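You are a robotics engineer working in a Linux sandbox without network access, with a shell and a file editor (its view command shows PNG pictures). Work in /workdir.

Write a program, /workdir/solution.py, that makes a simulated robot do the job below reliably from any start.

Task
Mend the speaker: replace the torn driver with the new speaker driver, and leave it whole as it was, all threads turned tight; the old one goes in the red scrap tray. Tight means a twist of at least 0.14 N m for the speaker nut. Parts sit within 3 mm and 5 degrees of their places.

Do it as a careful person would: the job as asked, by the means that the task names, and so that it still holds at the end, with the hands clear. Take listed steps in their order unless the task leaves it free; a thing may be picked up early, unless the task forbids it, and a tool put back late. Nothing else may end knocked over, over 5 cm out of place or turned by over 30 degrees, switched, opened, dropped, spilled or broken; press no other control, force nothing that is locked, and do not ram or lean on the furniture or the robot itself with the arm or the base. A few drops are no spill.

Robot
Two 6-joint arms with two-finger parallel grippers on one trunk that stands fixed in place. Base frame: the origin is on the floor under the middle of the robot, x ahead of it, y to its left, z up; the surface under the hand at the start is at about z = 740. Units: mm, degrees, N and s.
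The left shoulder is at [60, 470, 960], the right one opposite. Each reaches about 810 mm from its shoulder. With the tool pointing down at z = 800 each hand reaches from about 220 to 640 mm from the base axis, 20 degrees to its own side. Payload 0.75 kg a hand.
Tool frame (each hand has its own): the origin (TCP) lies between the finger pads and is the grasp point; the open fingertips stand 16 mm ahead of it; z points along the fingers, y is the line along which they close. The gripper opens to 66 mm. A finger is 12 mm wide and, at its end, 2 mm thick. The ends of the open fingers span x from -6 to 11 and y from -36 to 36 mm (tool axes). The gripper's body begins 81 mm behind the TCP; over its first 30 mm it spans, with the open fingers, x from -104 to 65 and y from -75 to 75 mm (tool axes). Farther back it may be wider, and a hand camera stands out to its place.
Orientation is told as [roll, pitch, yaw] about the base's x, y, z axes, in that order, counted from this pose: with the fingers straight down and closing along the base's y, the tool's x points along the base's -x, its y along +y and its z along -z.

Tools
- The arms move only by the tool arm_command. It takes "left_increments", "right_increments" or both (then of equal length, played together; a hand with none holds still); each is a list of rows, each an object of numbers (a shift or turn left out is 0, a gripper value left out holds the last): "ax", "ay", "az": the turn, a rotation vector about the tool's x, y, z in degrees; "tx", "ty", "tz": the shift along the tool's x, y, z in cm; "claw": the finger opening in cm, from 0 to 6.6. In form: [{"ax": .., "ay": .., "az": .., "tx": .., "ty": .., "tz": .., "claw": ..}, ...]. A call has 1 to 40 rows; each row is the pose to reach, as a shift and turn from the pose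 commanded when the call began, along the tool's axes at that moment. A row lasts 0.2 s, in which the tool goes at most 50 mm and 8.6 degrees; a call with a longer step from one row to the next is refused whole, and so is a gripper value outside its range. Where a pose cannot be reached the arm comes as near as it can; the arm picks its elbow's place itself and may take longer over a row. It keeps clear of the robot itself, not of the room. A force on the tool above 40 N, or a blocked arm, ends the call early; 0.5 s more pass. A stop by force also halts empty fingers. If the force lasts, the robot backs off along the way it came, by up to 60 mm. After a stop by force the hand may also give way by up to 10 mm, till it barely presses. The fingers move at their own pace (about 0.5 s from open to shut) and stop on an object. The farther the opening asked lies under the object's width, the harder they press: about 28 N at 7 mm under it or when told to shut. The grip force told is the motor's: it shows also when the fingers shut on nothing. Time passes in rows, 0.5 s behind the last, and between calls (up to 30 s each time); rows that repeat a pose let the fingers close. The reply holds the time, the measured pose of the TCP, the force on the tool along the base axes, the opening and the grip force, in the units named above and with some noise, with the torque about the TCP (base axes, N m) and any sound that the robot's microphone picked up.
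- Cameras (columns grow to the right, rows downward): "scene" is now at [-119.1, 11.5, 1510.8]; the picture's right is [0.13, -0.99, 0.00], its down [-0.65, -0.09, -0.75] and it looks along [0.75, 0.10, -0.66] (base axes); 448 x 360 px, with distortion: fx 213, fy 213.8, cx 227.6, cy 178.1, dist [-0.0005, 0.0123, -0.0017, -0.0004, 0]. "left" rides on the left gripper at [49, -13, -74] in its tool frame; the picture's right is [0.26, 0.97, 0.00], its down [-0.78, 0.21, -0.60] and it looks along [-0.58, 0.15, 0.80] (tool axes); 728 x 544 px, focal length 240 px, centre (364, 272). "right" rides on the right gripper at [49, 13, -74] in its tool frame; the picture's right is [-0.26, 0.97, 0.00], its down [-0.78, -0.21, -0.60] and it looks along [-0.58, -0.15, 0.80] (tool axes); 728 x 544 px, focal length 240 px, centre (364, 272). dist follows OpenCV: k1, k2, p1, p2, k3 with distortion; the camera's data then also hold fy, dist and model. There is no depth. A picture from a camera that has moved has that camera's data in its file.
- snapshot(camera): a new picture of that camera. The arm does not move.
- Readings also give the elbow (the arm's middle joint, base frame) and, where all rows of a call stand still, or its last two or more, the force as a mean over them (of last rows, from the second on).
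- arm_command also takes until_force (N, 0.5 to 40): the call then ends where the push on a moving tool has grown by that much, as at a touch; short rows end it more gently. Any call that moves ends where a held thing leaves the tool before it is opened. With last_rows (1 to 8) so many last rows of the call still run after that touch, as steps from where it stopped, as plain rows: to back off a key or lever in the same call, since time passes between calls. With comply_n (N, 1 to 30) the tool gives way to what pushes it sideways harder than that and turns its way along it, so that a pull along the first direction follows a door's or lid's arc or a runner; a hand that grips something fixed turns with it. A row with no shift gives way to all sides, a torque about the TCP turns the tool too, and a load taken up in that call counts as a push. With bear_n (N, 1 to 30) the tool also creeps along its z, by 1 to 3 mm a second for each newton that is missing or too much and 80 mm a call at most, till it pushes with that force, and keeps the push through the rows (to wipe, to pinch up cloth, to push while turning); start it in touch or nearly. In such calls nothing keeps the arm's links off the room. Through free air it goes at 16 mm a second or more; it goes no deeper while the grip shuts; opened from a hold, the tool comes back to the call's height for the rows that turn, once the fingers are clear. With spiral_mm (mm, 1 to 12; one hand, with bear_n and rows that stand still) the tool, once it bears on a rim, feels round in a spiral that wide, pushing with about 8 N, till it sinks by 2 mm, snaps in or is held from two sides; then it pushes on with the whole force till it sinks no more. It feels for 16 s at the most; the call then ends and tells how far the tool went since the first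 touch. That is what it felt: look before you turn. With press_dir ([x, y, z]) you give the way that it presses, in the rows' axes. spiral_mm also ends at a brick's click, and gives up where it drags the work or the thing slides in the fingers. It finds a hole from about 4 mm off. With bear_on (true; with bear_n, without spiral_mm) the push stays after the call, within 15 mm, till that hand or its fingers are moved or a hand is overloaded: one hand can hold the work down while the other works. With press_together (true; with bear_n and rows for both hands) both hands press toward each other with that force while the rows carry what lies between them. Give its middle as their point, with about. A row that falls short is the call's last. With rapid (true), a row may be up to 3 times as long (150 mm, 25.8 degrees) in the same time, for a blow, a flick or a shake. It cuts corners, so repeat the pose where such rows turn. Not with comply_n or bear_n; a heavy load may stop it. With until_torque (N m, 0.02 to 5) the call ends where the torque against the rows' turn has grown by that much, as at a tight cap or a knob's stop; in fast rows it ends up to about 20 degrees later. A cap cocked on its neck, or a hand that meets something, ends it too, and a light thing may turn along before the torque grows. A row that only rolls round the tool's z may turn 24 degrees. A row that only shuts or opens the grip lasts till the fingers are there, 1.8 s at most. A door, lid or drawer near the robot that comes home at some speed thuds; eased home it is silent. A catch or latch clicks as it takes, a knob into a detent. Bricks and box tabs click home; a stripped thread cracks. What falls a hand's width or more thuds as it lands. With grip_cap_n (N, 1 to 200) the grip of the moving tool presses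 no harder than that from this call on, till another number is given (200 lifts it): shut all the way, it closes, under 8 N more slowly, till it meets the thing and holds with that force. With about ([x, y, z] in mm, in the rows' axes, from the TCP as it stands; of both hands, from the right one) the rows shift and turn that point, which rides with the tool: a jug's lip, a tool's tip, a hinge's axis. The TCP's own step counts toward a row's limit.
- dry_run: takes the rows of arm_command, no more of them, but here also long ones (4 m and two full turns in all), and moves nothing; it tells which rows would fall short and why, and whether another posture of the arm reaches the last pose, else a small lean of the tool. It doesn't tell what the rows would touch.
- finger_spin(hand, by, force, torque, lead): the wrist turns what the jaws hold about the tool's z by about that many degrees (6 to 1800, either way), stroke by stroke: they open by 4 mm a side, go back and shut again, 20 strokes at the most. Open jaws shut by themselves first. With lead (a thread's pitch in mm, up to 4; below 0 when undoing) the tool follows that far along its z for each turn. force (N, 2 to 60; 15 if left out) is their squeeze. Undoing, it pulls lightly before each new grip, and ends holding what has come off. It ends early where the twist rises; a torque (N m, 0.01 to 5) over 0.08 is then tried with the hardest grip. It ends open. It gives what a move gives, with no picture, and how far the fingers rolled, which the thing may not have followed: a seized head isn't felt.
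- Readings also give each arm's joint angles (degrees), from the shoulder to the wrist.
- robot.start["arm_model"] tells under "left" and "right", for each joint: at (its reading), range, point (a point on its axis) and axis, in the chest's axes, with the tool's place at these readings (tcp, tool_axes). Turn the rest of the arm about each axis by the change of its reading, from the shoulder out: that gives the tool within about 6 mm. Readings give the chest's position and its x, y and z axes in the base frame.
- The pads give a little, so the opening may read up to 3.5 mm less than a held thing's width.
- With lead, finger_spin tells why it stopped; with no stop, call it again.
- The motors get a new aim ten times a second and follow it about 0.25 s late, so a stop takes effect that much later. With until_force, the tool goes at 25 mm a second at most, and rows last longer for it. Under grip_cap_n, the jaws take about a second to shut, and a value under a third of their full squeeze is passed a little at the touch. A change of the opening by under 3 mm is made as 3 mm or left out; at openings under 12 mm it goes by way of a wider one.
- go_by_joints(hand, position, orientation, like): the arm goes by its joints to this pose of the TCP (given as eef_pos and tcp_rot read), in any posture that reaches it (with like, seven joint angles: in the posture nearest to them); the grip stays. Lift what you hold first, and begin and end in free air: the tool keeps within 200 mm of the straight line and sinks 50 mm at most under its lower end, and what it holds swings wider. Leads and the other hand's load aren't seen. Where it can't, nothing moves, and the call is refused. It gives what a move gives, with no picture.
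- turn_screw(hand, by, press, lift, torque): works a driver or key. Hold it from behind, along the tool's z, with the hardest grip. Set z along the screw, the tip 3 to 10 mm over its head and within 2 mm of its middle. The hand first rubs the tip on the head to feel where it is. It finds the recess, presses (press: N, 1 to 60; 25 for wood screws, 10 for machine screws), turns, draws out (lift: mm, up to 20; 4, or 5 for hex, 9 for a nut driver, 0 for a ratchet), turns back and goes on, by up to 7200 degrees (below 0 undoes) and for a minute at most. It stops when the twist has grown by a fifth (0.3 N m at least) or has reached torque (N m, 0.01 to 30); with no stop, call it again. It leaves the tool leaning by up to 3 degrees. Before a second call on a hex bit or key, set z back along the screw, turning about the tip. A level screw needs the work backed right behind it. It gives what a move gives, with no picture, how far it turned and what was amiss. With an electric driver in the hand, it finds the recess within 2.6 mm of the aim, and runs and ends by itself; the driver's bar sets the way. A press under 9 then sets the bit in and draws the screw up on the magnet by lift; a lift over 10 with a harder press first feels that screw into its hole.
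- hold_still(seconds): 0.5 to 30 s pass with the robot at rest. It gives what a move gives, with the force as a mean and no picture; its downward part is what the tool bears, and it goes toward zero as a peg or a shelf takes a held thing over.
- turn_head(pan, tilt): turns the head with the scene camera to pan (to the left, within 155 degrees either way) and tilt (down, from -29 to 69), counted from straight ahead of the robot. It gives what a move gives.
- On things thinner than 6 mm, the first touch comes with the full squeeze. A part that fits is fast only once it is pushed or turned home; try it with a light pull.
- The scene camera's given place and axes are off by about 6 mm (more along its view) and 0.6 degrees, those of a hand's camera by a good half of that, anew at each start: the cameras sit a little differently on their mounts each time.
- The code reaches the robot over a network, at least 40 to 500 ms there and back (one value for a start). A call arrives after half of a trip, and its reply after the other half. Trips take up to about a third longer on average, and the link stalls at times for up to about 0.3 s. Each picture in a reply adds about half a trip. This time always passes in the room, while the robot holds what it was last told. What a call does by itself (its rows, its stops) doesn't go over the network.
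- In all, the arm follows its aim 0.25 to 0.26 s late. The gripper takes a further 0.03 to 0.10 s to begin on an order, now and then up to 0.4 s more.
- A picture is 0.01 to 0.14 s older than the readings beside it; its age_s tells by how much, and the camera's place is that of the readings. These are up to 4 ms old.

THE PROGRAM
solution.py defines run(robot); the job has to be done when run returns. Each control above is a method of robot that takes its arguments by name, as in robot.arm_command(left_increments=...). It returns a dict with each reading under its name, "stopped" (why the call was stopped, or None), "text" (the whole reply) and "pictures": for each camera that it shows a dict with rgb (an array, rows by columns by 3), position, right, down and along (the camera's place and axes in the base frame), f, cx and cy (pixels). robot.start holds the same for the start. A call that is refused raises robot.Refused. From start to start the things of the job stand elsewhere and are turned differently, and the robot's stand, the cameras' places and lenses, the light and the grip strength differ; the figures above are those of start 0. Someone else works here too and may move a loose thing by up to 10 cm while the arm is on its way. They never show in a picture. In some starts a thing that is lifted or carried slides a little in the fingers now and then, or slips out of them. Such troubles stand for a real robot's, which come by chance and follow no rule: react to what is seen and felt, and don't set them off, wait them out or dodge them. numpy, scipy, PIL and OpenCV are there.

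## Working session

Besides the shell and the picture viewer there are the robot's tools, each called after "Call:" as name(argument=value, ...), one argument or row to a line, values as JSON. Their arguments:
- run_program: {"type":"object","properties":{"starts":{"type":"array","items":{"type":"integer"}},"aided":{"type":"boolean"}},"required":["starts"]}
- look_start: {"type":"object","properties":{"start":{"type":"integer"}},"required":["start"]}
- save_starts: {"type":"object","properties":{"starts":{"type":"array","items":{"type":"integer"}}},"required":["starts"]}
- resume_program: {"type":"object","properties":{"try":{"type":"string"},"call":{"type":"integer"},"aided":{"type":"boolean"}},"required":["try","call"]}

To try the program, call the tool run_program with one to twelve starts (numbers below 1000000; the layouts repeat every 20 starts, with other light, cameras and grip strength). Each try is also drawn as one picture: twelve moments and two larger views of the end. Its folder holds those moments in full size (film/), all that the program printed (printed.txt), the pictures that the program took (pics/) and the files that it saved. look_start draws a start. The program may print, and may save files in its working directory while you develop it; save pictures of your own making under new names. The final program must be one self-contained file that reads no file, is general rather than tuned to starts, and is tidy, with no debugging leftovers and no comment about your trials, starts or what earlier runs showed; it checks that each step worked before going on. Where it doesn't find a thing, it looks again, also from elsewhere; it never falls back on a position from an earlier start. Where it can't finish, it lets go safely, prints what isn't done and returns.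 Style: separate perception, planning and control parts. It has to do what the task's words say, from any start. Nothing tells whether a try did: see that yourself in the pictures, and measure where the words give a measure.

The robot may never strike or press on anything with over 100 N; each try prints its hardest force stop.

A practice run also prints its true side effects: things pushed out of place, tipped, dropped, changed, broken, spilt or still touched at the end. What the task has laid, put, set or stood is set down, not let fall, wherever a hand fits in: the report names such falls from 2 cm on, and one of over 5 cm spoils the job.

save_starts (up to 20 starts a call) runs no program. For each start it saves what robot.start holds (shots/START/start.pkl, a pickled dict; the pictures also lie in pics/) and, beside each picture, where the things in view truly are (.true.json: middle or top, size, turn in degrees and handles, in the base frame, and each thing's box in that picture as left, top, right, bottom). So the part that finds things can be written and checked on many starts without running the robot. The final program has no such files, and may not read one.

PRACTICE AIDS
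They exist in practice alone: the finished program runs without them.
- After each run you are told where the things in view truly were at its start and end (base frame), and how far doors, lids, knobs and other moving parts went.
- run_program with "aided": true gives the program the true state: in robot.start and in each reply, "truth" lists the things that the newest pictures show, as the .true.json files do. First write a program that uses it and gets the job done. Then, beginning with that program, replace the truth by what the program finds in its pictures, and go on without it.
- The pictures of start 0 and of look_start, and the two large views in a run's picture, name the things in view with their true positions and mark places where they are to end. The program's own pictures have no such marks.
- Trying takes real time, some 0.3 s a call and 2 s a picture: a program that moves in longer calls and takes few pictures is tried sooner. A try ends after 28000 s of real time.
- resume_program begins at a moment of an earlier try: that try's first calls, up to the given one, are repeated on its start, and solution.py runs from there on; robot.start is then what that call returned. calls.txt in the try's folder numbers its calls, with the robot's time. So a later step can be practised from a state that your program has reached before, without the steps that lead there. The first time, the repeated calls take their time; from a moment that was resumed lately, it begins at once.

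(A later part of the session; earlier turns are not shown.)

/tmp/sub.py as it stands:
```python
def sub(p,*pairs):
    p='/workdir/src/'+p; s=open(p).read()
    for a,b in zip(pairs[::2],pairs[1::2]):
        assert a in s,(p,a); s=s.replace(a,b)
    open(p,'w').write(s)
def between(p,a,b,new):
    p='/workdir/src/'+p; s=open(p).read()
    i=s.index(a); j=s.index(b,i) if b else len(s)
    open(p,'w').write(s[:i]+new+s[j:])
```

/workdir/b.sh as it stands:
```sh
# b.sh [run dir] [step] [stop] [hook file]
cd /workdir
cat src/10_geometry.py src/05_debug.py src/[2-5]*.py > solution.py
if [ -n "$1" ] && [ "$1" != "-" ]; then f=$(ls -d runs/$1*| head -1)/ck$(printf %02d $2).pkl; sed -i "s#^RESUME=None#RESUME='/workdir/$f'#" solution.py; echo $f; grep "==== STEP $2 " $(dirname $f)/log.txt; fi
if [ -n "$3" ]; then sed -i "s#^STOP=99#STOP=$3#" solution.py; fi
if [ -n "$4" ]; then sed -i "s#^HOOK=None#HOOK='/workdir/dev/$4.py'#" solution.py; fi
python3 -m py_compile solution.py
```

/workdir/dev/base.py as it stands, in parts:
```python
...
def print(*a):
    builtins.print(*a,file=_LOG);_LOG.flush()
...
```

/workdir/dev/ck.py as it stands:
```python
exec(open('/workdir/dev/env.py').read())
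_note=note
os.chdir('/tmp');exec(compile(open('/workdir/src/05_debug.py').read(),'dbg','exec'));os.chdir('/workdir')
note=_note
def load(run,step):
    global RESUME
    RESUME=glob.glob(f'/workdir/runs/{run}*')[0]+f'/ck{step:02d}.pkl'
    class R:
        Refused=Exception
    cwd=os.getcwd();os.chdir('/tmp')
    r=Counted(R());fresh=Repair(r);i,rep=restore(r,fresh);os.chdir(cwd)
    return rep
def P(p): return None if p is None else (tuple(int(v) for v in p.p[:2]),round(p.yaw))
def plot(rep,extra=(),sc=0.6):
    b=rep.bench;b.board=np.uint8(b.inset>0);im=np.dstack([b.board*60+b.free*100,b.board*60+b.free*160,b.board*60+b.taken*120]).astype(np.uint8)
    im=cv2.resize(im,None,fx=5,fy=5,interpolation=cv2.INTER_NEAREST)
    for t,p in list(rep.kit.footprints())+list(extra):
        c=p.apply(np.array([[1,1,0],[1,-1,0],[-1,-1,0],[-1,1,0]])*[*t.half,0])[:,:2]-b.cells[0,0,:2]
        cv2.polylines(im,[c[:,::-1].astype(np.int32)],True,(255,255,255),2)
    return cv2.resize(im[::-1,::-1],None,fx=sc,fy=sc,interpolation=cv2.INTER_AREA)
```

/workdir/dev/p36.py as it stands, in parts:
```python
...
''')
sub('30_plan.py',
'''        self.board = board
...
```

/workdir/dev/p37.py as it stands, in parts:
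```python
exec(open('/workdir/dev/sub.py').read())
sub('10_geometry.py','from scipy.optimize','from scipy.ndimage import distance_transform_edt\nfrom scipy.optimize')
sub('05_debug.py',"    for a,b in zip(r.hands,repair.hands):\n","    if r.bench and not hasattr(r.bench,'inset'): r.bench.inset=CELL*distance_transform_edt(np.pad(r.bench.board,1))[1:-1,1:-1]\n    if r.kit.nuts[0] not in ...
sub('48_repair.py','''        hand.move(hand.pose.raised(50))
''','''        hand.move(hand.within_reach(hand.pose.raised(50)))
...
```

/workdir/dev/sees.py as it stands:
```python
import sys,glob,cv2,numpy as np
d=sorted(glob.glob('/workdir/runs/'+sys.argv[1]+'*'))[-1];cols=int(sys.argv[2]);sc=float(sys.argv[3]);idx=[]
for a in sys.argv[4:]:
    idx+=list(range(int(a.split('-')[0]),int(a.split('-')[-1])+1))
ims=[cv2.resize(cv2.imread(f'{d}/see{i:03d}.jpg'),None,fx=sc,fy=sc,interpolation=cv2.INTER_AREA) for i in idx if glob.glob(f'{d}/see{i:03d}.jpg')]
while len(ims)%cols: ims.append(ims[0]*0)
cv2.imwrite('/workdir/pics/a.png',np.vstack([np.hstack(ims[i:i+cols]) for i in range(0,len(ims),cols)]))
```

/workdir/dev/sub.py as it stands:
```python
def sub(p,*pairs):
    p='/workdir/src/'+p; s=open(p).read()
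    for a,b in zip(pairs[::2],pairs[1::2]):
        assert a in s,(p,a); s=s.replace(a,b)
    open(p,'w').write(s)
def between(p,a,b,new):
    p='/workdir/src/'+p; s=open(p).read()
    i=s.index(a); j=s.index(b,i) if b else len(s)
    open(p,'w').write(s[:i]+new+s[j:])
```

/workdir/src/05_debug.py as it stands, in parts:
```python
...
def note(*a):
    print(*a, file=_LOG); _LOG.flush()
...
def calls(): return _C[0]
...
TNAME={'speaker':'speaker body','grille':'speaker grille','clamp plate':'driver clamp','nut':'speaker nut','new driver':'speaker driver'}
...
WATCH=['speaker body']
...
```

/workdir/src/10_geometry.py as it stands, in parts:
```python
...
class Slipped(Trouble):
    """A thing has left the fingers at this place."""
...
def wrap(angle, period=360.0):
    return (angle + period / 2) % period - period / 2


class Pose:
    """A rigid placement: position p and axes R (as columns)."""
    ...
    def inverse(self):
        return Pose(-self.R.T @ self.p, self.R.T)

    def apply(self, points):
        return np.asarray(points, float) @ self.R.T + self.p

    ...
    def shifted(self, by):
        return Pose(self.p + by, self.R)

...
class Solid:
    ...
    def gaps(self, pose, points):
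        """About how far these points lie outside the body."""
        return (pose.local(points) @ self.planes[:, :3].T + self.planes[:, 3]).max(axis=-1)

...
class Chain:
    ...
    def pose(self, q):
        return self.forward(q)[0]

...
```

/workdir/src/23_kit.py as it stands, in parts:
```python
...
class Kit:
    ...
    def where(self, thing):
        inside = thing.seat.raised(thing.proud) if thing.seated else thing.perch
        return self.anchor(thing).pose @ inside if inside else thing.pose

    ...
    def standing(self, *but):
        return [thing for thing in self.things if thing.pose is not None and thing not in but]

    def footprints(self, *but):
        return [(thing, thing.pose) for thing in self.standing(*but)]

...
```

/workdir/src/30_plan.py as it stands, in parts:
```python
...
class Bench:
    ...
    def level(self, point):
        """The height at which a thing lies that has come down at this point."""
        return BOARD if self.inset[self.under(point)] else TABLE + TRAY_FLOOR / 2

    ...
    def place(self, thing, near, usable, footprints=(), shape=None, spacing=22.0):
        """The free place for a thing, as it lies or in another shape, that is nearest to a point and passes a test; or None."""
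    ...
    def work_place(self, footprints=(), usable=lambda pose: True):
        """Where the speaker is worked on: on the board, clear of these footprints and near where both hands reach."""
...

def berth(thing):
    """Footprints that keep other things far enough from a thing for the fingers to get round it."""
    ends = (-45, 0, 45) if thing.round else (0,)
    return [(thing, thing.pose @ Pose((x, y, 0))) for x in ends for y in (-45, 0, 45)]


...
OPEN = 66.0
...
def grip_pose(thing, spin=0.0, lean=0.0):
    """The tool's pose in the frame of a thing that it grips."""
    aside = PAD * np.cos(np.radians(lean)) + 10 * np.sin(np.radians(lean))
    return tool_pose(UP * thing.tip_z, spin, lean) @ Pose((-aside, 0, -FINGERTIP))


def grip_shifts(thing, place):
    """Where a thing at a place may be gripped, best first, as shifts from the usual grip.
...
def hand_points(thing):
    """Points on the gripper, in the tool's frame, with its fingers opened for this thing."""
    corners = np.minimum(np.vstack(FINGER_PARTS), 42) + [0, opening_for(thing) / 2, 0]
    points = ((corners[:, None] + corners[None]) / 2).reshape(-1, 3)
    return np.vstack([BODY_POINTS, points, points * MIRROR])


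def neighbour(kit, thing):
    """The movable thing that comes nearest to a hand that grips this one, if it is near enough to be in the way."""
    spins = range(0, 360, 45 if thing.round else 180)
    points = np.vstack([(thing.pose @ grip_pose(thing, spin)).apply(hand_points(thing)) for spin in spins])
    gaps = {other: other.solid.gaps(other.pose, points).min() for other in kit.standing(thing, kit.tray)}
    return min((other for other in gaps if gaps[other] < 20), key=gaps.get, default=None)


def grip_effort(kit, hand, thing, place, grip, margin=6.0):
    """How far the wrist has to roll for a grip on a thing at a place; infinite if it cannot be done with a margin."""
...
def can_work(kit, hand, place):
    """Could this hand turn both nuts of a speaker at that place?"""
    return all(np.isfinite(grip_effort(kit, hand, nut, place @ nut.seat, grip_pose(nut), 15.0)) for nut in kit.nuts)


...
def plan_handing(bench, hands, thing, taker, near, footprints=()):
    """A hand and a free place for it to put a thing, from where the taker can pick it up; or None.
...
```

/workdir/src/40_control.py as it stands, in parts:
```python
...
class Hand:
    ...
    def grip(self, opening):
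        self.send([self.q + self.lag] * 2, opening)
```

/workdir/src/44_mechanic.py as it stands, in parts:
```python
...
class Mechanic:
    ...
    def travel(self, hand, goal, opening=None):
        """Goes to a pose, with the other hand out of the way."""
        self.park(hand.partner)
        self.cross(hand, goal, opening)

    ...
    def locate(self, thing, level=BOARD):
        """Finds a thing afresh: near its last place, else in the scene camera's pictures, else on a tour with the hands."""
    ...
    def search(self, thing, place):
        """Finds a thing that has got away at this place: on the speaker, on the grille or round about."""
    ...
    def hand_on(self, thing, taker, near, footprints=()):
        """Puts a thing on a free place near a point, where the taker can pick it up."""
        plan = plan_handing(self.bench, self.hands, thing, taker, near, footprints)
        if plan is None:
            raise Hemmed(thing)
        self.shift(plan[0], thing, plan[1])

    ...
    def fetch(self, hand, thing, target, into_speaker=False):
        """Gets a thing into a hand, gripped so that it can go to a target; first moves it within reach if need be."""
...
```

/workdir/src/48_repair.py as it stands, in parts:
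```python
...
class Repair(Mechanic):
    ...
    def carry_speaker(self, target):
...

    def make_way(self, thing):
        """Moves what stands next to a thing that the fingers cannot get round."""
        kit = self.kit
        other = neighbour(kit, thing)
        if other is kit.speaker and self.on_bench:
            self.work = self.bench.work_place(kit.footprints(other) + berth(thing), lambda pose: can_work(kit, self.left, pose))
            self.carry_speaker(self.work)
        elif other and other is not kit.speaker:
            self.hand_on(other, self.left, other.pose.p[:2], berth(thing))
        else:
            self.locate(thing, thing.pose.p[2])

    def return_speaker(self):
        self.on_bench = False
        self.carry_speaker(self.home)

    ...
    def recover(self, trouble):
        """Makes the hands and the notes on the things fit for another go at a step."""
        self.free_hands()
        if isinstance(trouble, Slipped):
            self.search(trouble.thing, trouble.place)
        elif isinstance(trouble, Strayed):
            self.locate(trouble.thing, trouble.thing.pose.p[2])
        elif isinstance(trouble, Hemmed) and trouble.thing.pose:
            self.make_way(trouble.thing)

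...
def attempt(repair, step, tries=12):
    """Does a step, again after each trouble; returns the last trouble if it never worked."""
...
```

```bash
cd /workdir && grep -n "FINGER_PARTS" -A8 src/20_camera.py | head -30; python3 -c "
exec(open('dev/ck.py').read())
rep=load('039_start148',10);kit=rep.kit;th=kit.plate
for sh in grip_shifts(th,th.pose):
  for spin in (0,180):
    for lean in (0,20,-20):
      tool=th.pose@grip_pose(th,spin,lean).shifted(sh);pts=tool.apply(hand_points(th))
      print(sh,spin,lean,[(o.name,round(o.solid.gaps(o.pose,pts).min(),1)) for o in (kit.speaker,kit.grille)],grip_effort(kit,rep.left,th,th.pose,grip_pose(th,spin,lean).shifted(sh)))
print(plan_handing(rep.bench,rep.hands,kit.grille,rep.left,kit.grille.pose.p[:2],berth(th)))
"
```

```text
20:FINGER_PARTS = [
21-    [(-1, 0, 16), (8.5, 0, 16), (-1, 2.6, 16), (8.5, 2.6, 16), (-23, 6, -45), (15, 6, -45),
22-     (19, 23, -31), (-23, 27, -45)],
23-    [(19, 20, -29), (29, 30, -42), (29, 30, -56), (22, 8, -48), (22, 8, -70), (-23, 6, -43),
24-     (-23, 6, -80), (-23, 60, -80), (27, 60, -70), (27, 60, -45)],
25-]
26-
27-
28-def sample(image, pixels):
--
88:            for part in FINGER_PARTS for flip in (1, MIRROR)]
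89-
90-
91-def fit_mount(side, picture, opening):
92-    """Finds a hand camera's true place from the fingers in its picture; also the share of edges found."""
93-    lens, nominal = Lens(picture), nominal_mount(side)
94-    image = cv2.GaussianBlur(picture["rgb"].max(axis=2).astype(np.float32), (0, 0), 0.7)
95-    points, directions, solid = finger_samples(opening)
96-    spread = np.array([5, 5, 5, 0.5, 0.5, 0.5])
(0, 0, 0) 0 0 [('speaker', np.float64(-19.4)), ('grille', np.float64(-17.5))] inf
(0, 0, 0) 0 20 [('speaker', np.float64(-20.8)), ('grille', np.float64(-17.5))] inf
(0, 0, 0) 0 -20 [('speaker', np.float64(-18.2)), ('grille', np.float64(-16.7))] inf
(0, 0, 0) 180 0 [('speaker', np.float64(-16.4)), ('grille', np.float64(-17.4))] inf
(0, 0, 0) 180 20 [('speaker', np.float64(-15.3)), ('grille', np.float64(-18.5))] inf
(0, 0, 0) 180 -20 [('speaker', np.float64(-17.6)), ('grille', np.float64(-16.1))] inf
(35, 0, 0) 0 0 [('speaker', np.float64(-17.2)), ('grille', np.float64(-17.3))] inf
(35, 0, 0) 0 20 [('speaker', np.float64(-18.5)), ('grille', np.float64(-18.5))] inf
(35, 0, 0) 0 -20 [('speaker', np.float64(-16.0)), ('grille', np.float64(-16.7))] inf
(35, 0, 0) 180 0 [('speaker', np.float64(-14.2)), ('grille', np.float64(-17.1))] inf
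(35, 0, 0) 180 20 [('speaker', np.float64(-12.3)), ('grille', np.float64(-18.5))] inf
(35, 0, 0) 180 -20 [('speaker', np.float64(-23.5)), ('grille', np.float64(-16.7))] inf
(-35, 0, 0) 0 0 [('speaker', np.float64(-21.7)), ('grille', np.float64(-8.2))] inf
(-35, 0, 0) 0 20 [('speaker', np.float64(-22.7)), ('grille', np.float64(-0.2))] inf
(-35, 0, 0) 0 -20 [('speaker', np.float64(-20.5)), ('grille', np.float64(-14.4))] inf
(-35, 0, 0) 180 0 [('speaker', np.float64(-18.6)), ('grille', np.float64(-9.0))] inf
(-35, 0, 0) 180 20 [('speaker', np.float64(-17.6)), ('grille', np.float64(-14.9))] inf
(-35, 0, 0) 180 -20 [('speaker', np.float64(-19.8)), ('grille', np.float64(-1.7))] inf
(65, 0, 0) 0 0 [('speaker', np.float64(-15.3)), ('grille', np.float64(-17.0))] inf
(65, 0, 0) 0 20 [('speaker', np.float64(-16.6)), ('grille', np.float64(-18.5))] inf
(65, 0, 0) 0 -20 [('speaker', np.float64(-14.1)), ('grille', np.float64(-16.7))] inf
(65, 0, 0) 180 0 [('speaker', np.float64(-9.0)), ('grille', np.float64(-16.9))] inf
(65, 0, 0) 180 20 [('speaker', np.float64(-3.7)), ('grille', np.float64(-18.5))] inf
(65, 0, 0) 180 -20 [('speaker', np.float64(-24.1)), ('grille', np.float64(-16.7))] inf
(-65, 0, 0) 0 0 [('speaker', np.float64(-14.5)), ('grille', np.float64(17.5))] inf
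(-65, 0, 0) 0 20 [('speaker', np.float64(-15.7)), ('grille', np.float64(29.5))] inf
(-65, 0, 0) 0 -20 [('speaker', np.float64(-20.7)), ('grille', np.float64(6.3))] inf
(-65, 0, 0) 180 0 [('speaker', np.float64(-20.5)), ('grille', np.float64(15.7))] inf
(-65, 0, 0) 180 20 [('speaker', np.float64(-19.5)), ('grille', np.float64(2.0))] inf
(-65, 0, 0) 180 -20 [('speaker', np.float64(-20.7)), ('grille', np.float64(28.3))] inf
(<__main__.Hand object at 0x7efef8909a90>, <__main__.Pose object at 0x7efef889b3b0>)
```

```bash
cd /workdir && cat > /tmp/e4.py <<'EOF'
exec(open('/workdir/dev/sub.py').read())
sub('30_plan.py','''def berth(thing):
    """Footprints that keep other things far enough from a thing for the fingers to get round it."""
    ends = (-45, 0, 45) if thing.round else (0,)
    return [(thing, thing.pose @ Pose((x, y, 0))) for x in ends for y in (-45, 0, 45)]
''','''def berth(thing, place):
    """Footprints that keep other things far enough from a thing at a place for the fingers to get round it."""
    ends = (-45, 0, 45) if thing.round else (0,)
    return [(thing, Pose.level(place.p, place.yaw) @ Pose((x, y, 0))) for x in ends for y in (-45, 0, 45)]
''',
'''(thing.pose @ grip_pose(thing, spin)).apply(hand_points(thing)) for spin in spins])
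    gaps = {other: other.solid.gaps(other.pose, points).min() for other in kit.standing(thing, kit.tray)}''',
'''(kit.where(thing) @ grip_pose(thing, spin)).apply(hand_points(thing)) for spin in spins])
    gaps = {other: other.solid.gaps(other.pose, points).min() for other in kit.standing(thing, thing.base, kit.tray)}''')
between('48_repair.py','    def make_way(','    def return_speaker','''    def make_way(self, thing):
        """Moves what stands next to a thing that the fingers cannot get round."""
        kit = self.kit
        other, room = neighbour(kit, thing), berth(thing, kit.where(thing))
        if other is kit.speaker and self.on_bench:
            self.work = self.bench.work_place(kit.footprints(other) + room, lambda pose: can_work(kit, self.left, pose))
            self.carry_speaker(self.work)
        elif other and other is not kit.speaker:
            self.hand_on(other, self.left, other.pose.p[:2], room)
        elif thing.perch:
            self.search(thing, kit.where(thing))
        else:
            self.locate(thing, thing.pose.p[2])

''')
sub('48_repair.py','isinstance(trouble, Hemmed) and trouble.thing.pose:','isinstance(trouble, Hemmed) and (trouble.thing.pose or trouble.thing.perch):')
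EOF
python3 /tmp/e4.py && cat > dev/hdrop.py <<'EOF'
# forced drops: DROPS = [(thing name, base name, x, y, yaw, height)], in the base's frame
exec(open('/workdir/dev/drops.txt').read())
WATCH[1:]=['speaker grille','driver clamp']
for k,(name,base,x,y,yaw,z) in enumerate(DROPS):
    part=getattr(kit,name) if name!='nut' else kit.nuts[0];b=getattr(kit,base);h=repair.left
    WATCH[1:]=['speaker grille',TNAME.get(part.name,part.name)] if part is not kit.grille else ['speaker grille']
    note(f"==== DROP {k} {name} {base} {x} {y} {yaw} call {calls()}")
    t=attempt(repair,lambda: repair.fetch(h,part,kit.speaker.pose@part.seat,True),6)
    if t: note("==== FETCH FAILED",t);break
    tg=Pose.level(b.pose.p,wrap(b.pose.yaw-90,180)+90)@Pose.level((x,y,z),yaw)
    try:
        repair.travel(h,tg@h.hold.inverse());h.grip(OPEN)
    except Slipped: pass
    h.held=None;h.lift=0;h.grip(OPEN)
    state=[Slipped(part,tg)]
    def step():
        if state: raise state.pop()
        if not part.seated: repair.hand_on(part,h,kit.speaker.pose.apply([200,-60,0])[:2])
    t=attempt(repair,step,8)
    note("==== RESULT",k,t)
    if t: break
EOF
cat > dev/drops.txt <<'EOF'
DROPS=[('plate','grille',10,25,-20,90),('plate','grille',70,20,-10,90),('plate','grille',0,5,-30,90),('plate','speaker',60,-35,-25,95),('plate','grille',-20,38,0,90),('plate','speaker',100,0,-5,95)]
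EOF
sh b.sh 039_start143 10 9 hdrop
```

```text
runs/039_start143/ck10.pkl
==== STEP 10 fitting the clamp plate call 280 real 860 cpu 44
```

Call:
resume_program(
  try="039_start143",
  call=280,
  aided=true,
)

```text
start 143: the program ran to its end; ended at 1459 s after 229 calls; force stops 0; side effects: none; picture: runs/040_start143/film.png
truly, at the start (base frame, mm): speaker body middle [476.0, 279.0, 789.0], turned -107.0 degrees; speaker driver middle [308.0, 161.0, 763.0], turned -125.0 degrees; speaker grille middle [476.0, 279.0, 817.0], turned -107.0 degrees; red scrap tray top [390.0, -284.0, 744.0], turned -111.0 degrees; work board middle [463.0, 148.0, 745.0], turned -92.0 degrees; speaker leaflet middle [637.0, 141.0, 883.0], turned -92.0 degrees; scrap tray middle [390.0, -284.0, 750.0], turned -111.0 degrees
truly, at the end (base frame, mm): speaker body middle [359.0, 296.0, 789.0], turned -90.0 degrees; speaker driver middle [358.0, 323.0, 798.0], turned -90.0 degrees; speaker driver middle [359.0, 269.0, 798.0], turned -3.0 degrees; driver clamp middle [402.0, 336.0, 772.0], turned -89.0 degrees; speaker nut middle [262.0, 222.0, 756.0], turned -104.0 degrees; speaker nut middle [244.0, 35.0, 756.0], turned -106.0 degrees; speaker grille middle [329.0, -36.0, 771.0], turned -180.0 degrees; torn driver middle [392.0, -283.0, 757.0], turned -141.0 degrees; red scrap tray top [391.0, -283.0, 744.0], turned -111.0 degrees; scrap tray middle [391.0, -283.0, 750.0], turned -111.0 degrees; speaker leaflet middle [637.0, 141.0, 883.0], turned -92.0 degrees; work board middle [464.0, 148.0, 745.0], turned -92.0 degrees
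The speaker is mended and the torn driver lies in the scrap tray.
```

```bash
cd /workdir && grep -n "====\|TROUBLE\|part on\|LIES\|left the tool" runs/040_start143/log.txt | sed 's/lag=.*w=/w=/; s/\.0\([ ,>]\)/\1/g; s/  */ /g' | cut -c1-220
```

```text
1:==== DROP 0 plate grille 10 25 -20 call 280
18:TROUBLE the clamp plate slipped out of the fingers 
24:SEE 55 l clamp plate n=140 share=0.99 part on grille [22.1 60.8 -0.8 -0.2 -0.6 -4.3]
28:SEE 57 l clamp plate n=151 share=0.97 part on grille [22.3 60.6 -1.1 -1.3 -0.6 -4.3]
31: LIES 0
33:TROUBLE the clamp plate is out of reach 
64:TROUBLE the clamp plate is out of reach 
91: LIES 0
95: LIES 0
116:==== RESULT 0 None
117:==== DROP 1 plate grille 70 20 -10 call 357
137:TROUBLE the clamp plate slipped out of the fingers 
143:SEE 76 l clamp plate n=119 share=1.00 part on grille [-66.6 -19.4 43.4 2.1 0.4 -9.9]
165:==== RESULT 1 None
166:==== DROP 2 plate grille 0 5 -30 call 391
169: LIES 0
173: LIES 0
188:TROUBLE the clamp plate slipped out of the fingers 
194:SEE 85 l clamp plate n=147 share=0.99 part on grille [ 1.7 0.8 42.4 0.5 -0.1 -30.3]
218:==== RESULT 2 None
219:==== DROP 3 plate speaker 60 -35 -25 call 426
222: LIES 0
226: LIES 0
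240:TROUBLE the clamp plate slipped out of the fingers 
246:SEE 94 l clamp plate n=139 share=0.49 part on speaker [-1.8 -0.1 -6.1 1.6 2.7 -0. ]
250:SEE 96 l clamp plate n=137 share=0.50 part on speaker [-1. 0.2 -6.5 2.6 5.4 0. ]
272: LIES 0
277:TROUBLE the clamp plate was not where it had been 
331:TROUBLE the clamp plate was not found 
332:TROUBLE the clamp plate is out of reach 
333:TROUBLE the clamp plate is out of reach 
334:TROUBLE the clamp plate is out of reach 
335:TROUBLE the clamp plate is out of reach 
336:TROUBLE the clamp plate is out of reach 
337:==== RESULT 3 the clamp plate is out of reach
```

```bash
cd /workdir && sed -n '236,280p' runs/040_start143/log.txt | sed 's/lag=.*w=/w=/; s/\.0\([ ,>]\)/\1/g; s/  */ /g' | cut -c1-220; python3 dev/sees.py 040_start143 3 0.6 94-99
```

```text
 l #436 t=1201.4 n=23 p=[434.6 425.7 782.8] q6=8 w=44.8 g=33.1 <body 359 296 789 y-90 t0> <clamp 429 431 769 y-179 t0> <grille 329 -36 771 y-180 t0>
 l #437 t=1206 n=20 p=[397.8 353.9 862.9] q6=86 w=44.8 g=32.6 <body 359 296 789 y-90 t0> <clamp 395 357 849 y-114 t0> <grille 329 -36 771 y-180 t0>
 l #438 t=1207.2 n=2 p=[397.5 353.6 862.2] q6=86 w=66 g=0 <body 359 296 789 y-90 t0> <clamp 402 336 772 y-89 t59> <grille 329 -36 771 y-180 t0>
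 l #439 t=1208.2 n=2 p=[397.5 353.6 862.1] q6=86 w=66 g=0 <body 359 296 789 y-90 t0> <clamp 402 336 772 y-89 t59> <grille 329 -36 771 y-180 t0>
TROUBLE the clamp plate slipped out of the fingers 
 l #440 t=1209.2 n=2 p=[398.4 354.1 861.9] q6=86 w=66 g=0 <body 359 296 789 y-90 t0> <clamp 402 336 772 y-89 t59> <grille 329 -36 771 y-180 t0>
 l #441 t=1210.4 n=3 p=[396.9 354.3 890.7] q6=86 w=66 g=0.1 <body 359 296 789 y-90 t0> <clamp 402 336 772 y-89 t59> <grille 329 -36 771 y-180 t0>
 l #442 t=1212.7 n=8 p=[356.9 262.6 917. ] q6=127 w=66 g=0 <body 359 296 789 y-90 t0> <clamp 402 336 772 y-89 t59> <grille 329 -36 771 y-180 t0>
SEE 93 l speaker n=165 share=0.85 shape 0 step [ 1.8 -1. 0.6 -0.3 -0.6 -0.2] surprise 2
 at [359.6 291.6 750. ] 89.9 off [ 1. -0.1 0.2 -0.5 -1. -1.6] err [ 0.6 -4.4] -0.1
SEE 94 l clamp plate n=139 share=0.49 part on speaker [-1.8 -0.1 -6.1 1.6 2.7 -0. ]
 l #444 t=1227.3 n=3 p=[360.9 309.4 952.8] q6=120 w=66 g=0.2 <body 359 296 789 y-90 t0> <clamp 402 336 772 y-89 t59> <grille 329 -36 771 y-180 t0>
SEE 95 l speaker n=143 share=0.94 shape 0 step [-0.1 -0.4 0.2 -0.1 -0.2 -0.3] surprise 3
 at [359.6 291.5 750. ] 89.8 off [ 1. -0. 0.1 -0.5 -1. -1.5] err [ 0.6 -4.5] -0.2
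SEE 96 l clamp plate n=137 share=0.50 part on speaker [-1. 0.2 -6.5 2.6 5.4 0. ]
 l #446 t=1246.1 n=22 p=[395.1 351.4 913.3] q6=1 w=66 g=0.1 <body 359 296 789 y-90 t0> <clamp 402 336 772 y-89 t59> <grille 329 -36 771 y-180 t0>
 SCAN []
SEE 97 l clamp plate n=94 share=0.34 shape 0 step [ -5.1 -13.8 6.2 -0.2 -0.3 26.1] surprise 9
 l #448 t=1253.6 n=17 p=[393.6 351.4 956.4] q6=92 w=66 g=0 <body 359 296 789 y-90 t0> <clamp 402 336 772 y-89 t59> <grille 329 -36 771 y-180 t0>
 SCAN []
SEE 98 l clamp plate n=194 share=0.18 shape 0 step [ 17.6 -20.2 18.8 0.2 -0.5 24.9] surprise 43
 l #450 t=1264.6 n=34 p=[393.7 349.8 954.2] q6=-89 w=66 g=0.1 <body 359 296 789 y-90 t0> <clamp 402 336 772 y-89 t59> <grille 329 -36 771 y-180 t0>
 SCAN []
SEE 99 l clamp plate n=201 share=0.19 shape 0 step [ 16. -17.7 15.9 -0.4 -0.7 25.8] surprise 28
 l #452 t=1273 n=22 p=[ 337.8 468.5 1002.8] q6=1 w=66 g=0.1 <body 359 296 789 y-90 t0> <clamp 402 336 772 y-89 t59> <grille 329 -36 771 y-180 t0>
SPOT clamp plate [(array([632., 368.]), 18, 218, 0.52), (array([704., 392.]), 17, 218, 0.38), (array([629., -42.]), -5, 175, 0.39), (array([569., 37.]), 90, 207, 0.45), (array([245., 7.]), 100, 156, 0.24)]
 l #455 t=1280.5 n=11 p=[549.3 383.1 911.6] q6=1 w=66 g=0 <body 359 296 789 y-90 t0> <clamp 402 336 772 y-89 t59> <grille 329 -36 771 y-180 t0>
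 SCAN []
SEE 100 l clamp plate n=170 share=0.20 shape 0 step [-18.1 -53.9 11.8 -0.2 -1.4 -28.4] surprise 21
 l #457 t=1286.9 n=11 p=[ 340.1 468.4 1004.4] q6=1 w=66 g=0.1 <body 359 296 789 y-90 t0> <clamp 402 336 772 y-89 t59> <grille 329 -36 771 y-180 t0>
SPOT clamp plate [(array([634., 372.]), 19, 218, 0.46), (array([701., 397.]), 19, 218, 0.34), (array([569., 40.]), 89, 207, 0.43), (array([592., 313.]), 75, 218, 0.38), (array([569., 101.]), 92, 207, 0.35)]
SPOT clamp plate [(array([637., 368.]), 16, 218, 0.47), (array([574., 22.]), 89, 228, 0.38), (array([632., -44.]), -5, 175, 0.38), (array([708., 390.]), 17, 207, 0.37), (array([572., 95.]), 92, 207, 0.34)]
SPOT clamp plate [(array([641., 375.]), 18, 218, 0.48), (array([717., 401.]), 18, 218, 0.36), (array([633., -37.]), -4, 175, 0.4), (array([574., 42.]), 89, 207, 0.41), (array([663., 338.]), 65, 218, 0.3)]
 l #464 t=1303.9 n=4 p=[300.6 417.5 958.3] q6=2 w=66 g=0.1 <body 359 296 789 y-90 t0> <clamp 402 336 772 y-89 t59> <grille 329 -36 771 y-180 t0>
 SCAN []
SEE 101 l clamp plate n=30 share=0.60 shape 0 step [ 89.7 -88.2 1.2 -0.1 -0.3 -0.7] surprise 17
 LIES 0
 at [387.1 333. 750. ] 89.3 off [ 1. -0. 0.3 -0.6 -0.9 -1.5] err [-14.9 -3. ] -1.7
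 l #466 t=1313.5 n=24 p=[388.1 305.2 835.5] q6=118 w=66 g=0.2 <body 359 296 789 y-90 t0> <clamp 402 336 772 y-89 t59> <grille 329 -36 771 y-180 t0>
 SCAN []
SEE 102 l clamp plate n=129 share=0.40 shape 0 step [ 6.3 -1.5 2.8 0.1 -0.1 0.6] surprise 7
TROUBLE the clamp plate was not where it had been 
 l #468 t=1318.1 n=2 p=[387.7 306.3 834.7] q6=118 w=66 g=0 <body 359 296 789 y-90 t0> <clamp 402 336 772 y-89 t59> <grille 329 -36 771 y-180 t0>
 l #469 t=1319.3 n=3 p=[387.2 308. 867.1] q6=118 w=66 g=0.1 <body 359 296 789 y-90 t0> <clamp 402 336 772 y-89 t59> <grille 329 -36 771 y-180 t0>
 l #470 t=1324.4 n=22 p=[385.9 332.8 917.3] q6=2 w=66 g=0 <body 359 296 789 y-90 t0> <clamp 402 336 772 y-89 t59> <grille 329 -36 771 y-180 t0>
```

View /workdir/pics/a.png

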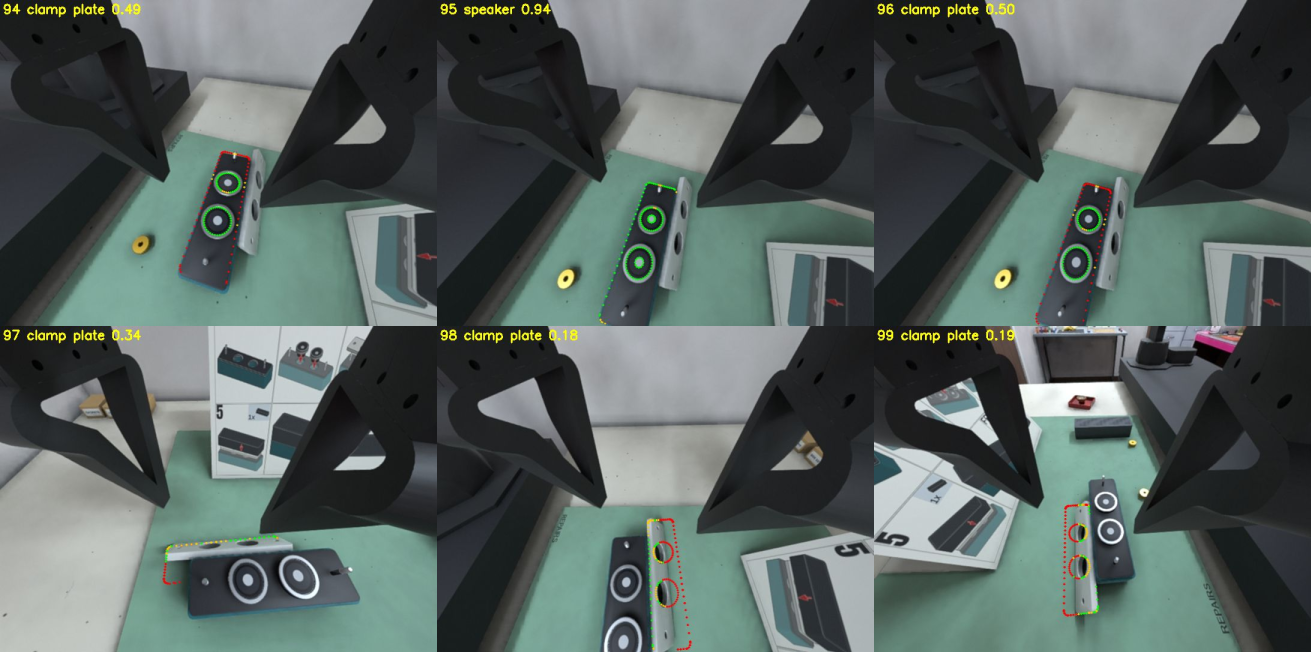

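```bash
cd /workdir; ls; wc -l src/*; cat b.sh final.sh
```

```text
__pycache__
b.sh
cl.sh
dev
final.sh
lg.sh
lg2.sh
pics
runs
shots
sl.sh
solution.py
src
src_bak1
src_bak10
src_bak2
src_bak3
src_bak4
src_bak5
src_bak6
src_bak7
src_bak8
src_bak9
start0
    92 src/05_debug.py
   216 src/10_geometry.py
   114 src/20_camera.py
   216 src/22_parts.py
   115 src/23_kit.py
   217 src/24_fit.py
   104 src/26_survey.py
   141 src/28_sight.py
   317 src/30_plan.py
   280 src/40_control.py
   250 src/44_mechanic.py
   613 src/48_repair.py
  2675 total
# b.sh [run dir] [step] [stop] [hook file]
cd /workdir
cat src/10_geometry.py src/05_debug.py src/[2-5]*.py > solution.py
if [ -n "$1" ] && [ "$1" != "-" ]; then f=$(ls -d runs/$1*| head -1)/ck$(printf %02d $2).pkl; sed -i "s#^RESUME=None#RESUME='/workdir/$f'#" solution.py; echo $f; grep "==== STEP $2 " $(dirname $f)/log.txt; fi
if [ -n "$3" ]; then sed -i "s#^STOP=99#STOP=$3#" solution.py; fi
if [ -n "$4" ]; then sed -i "s#^HOOK=None#HOOK='/workdir/dev/$4.py'#" solution.py; fi
python3 -m py_compile solution.py
# builds the final solution.py (no debugging) from src/
cd /workdir
cat src/10_geometry.py src/[2-5]*.py | grep -v '# DBG$' > solution.py
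python3 -m py_compile solution.py && python3 -m pyflakes solution.py 2>/dev/null; grep -n 'note(\|DBG\|verify(\|show(' solution.py; wc -l solution.py
```

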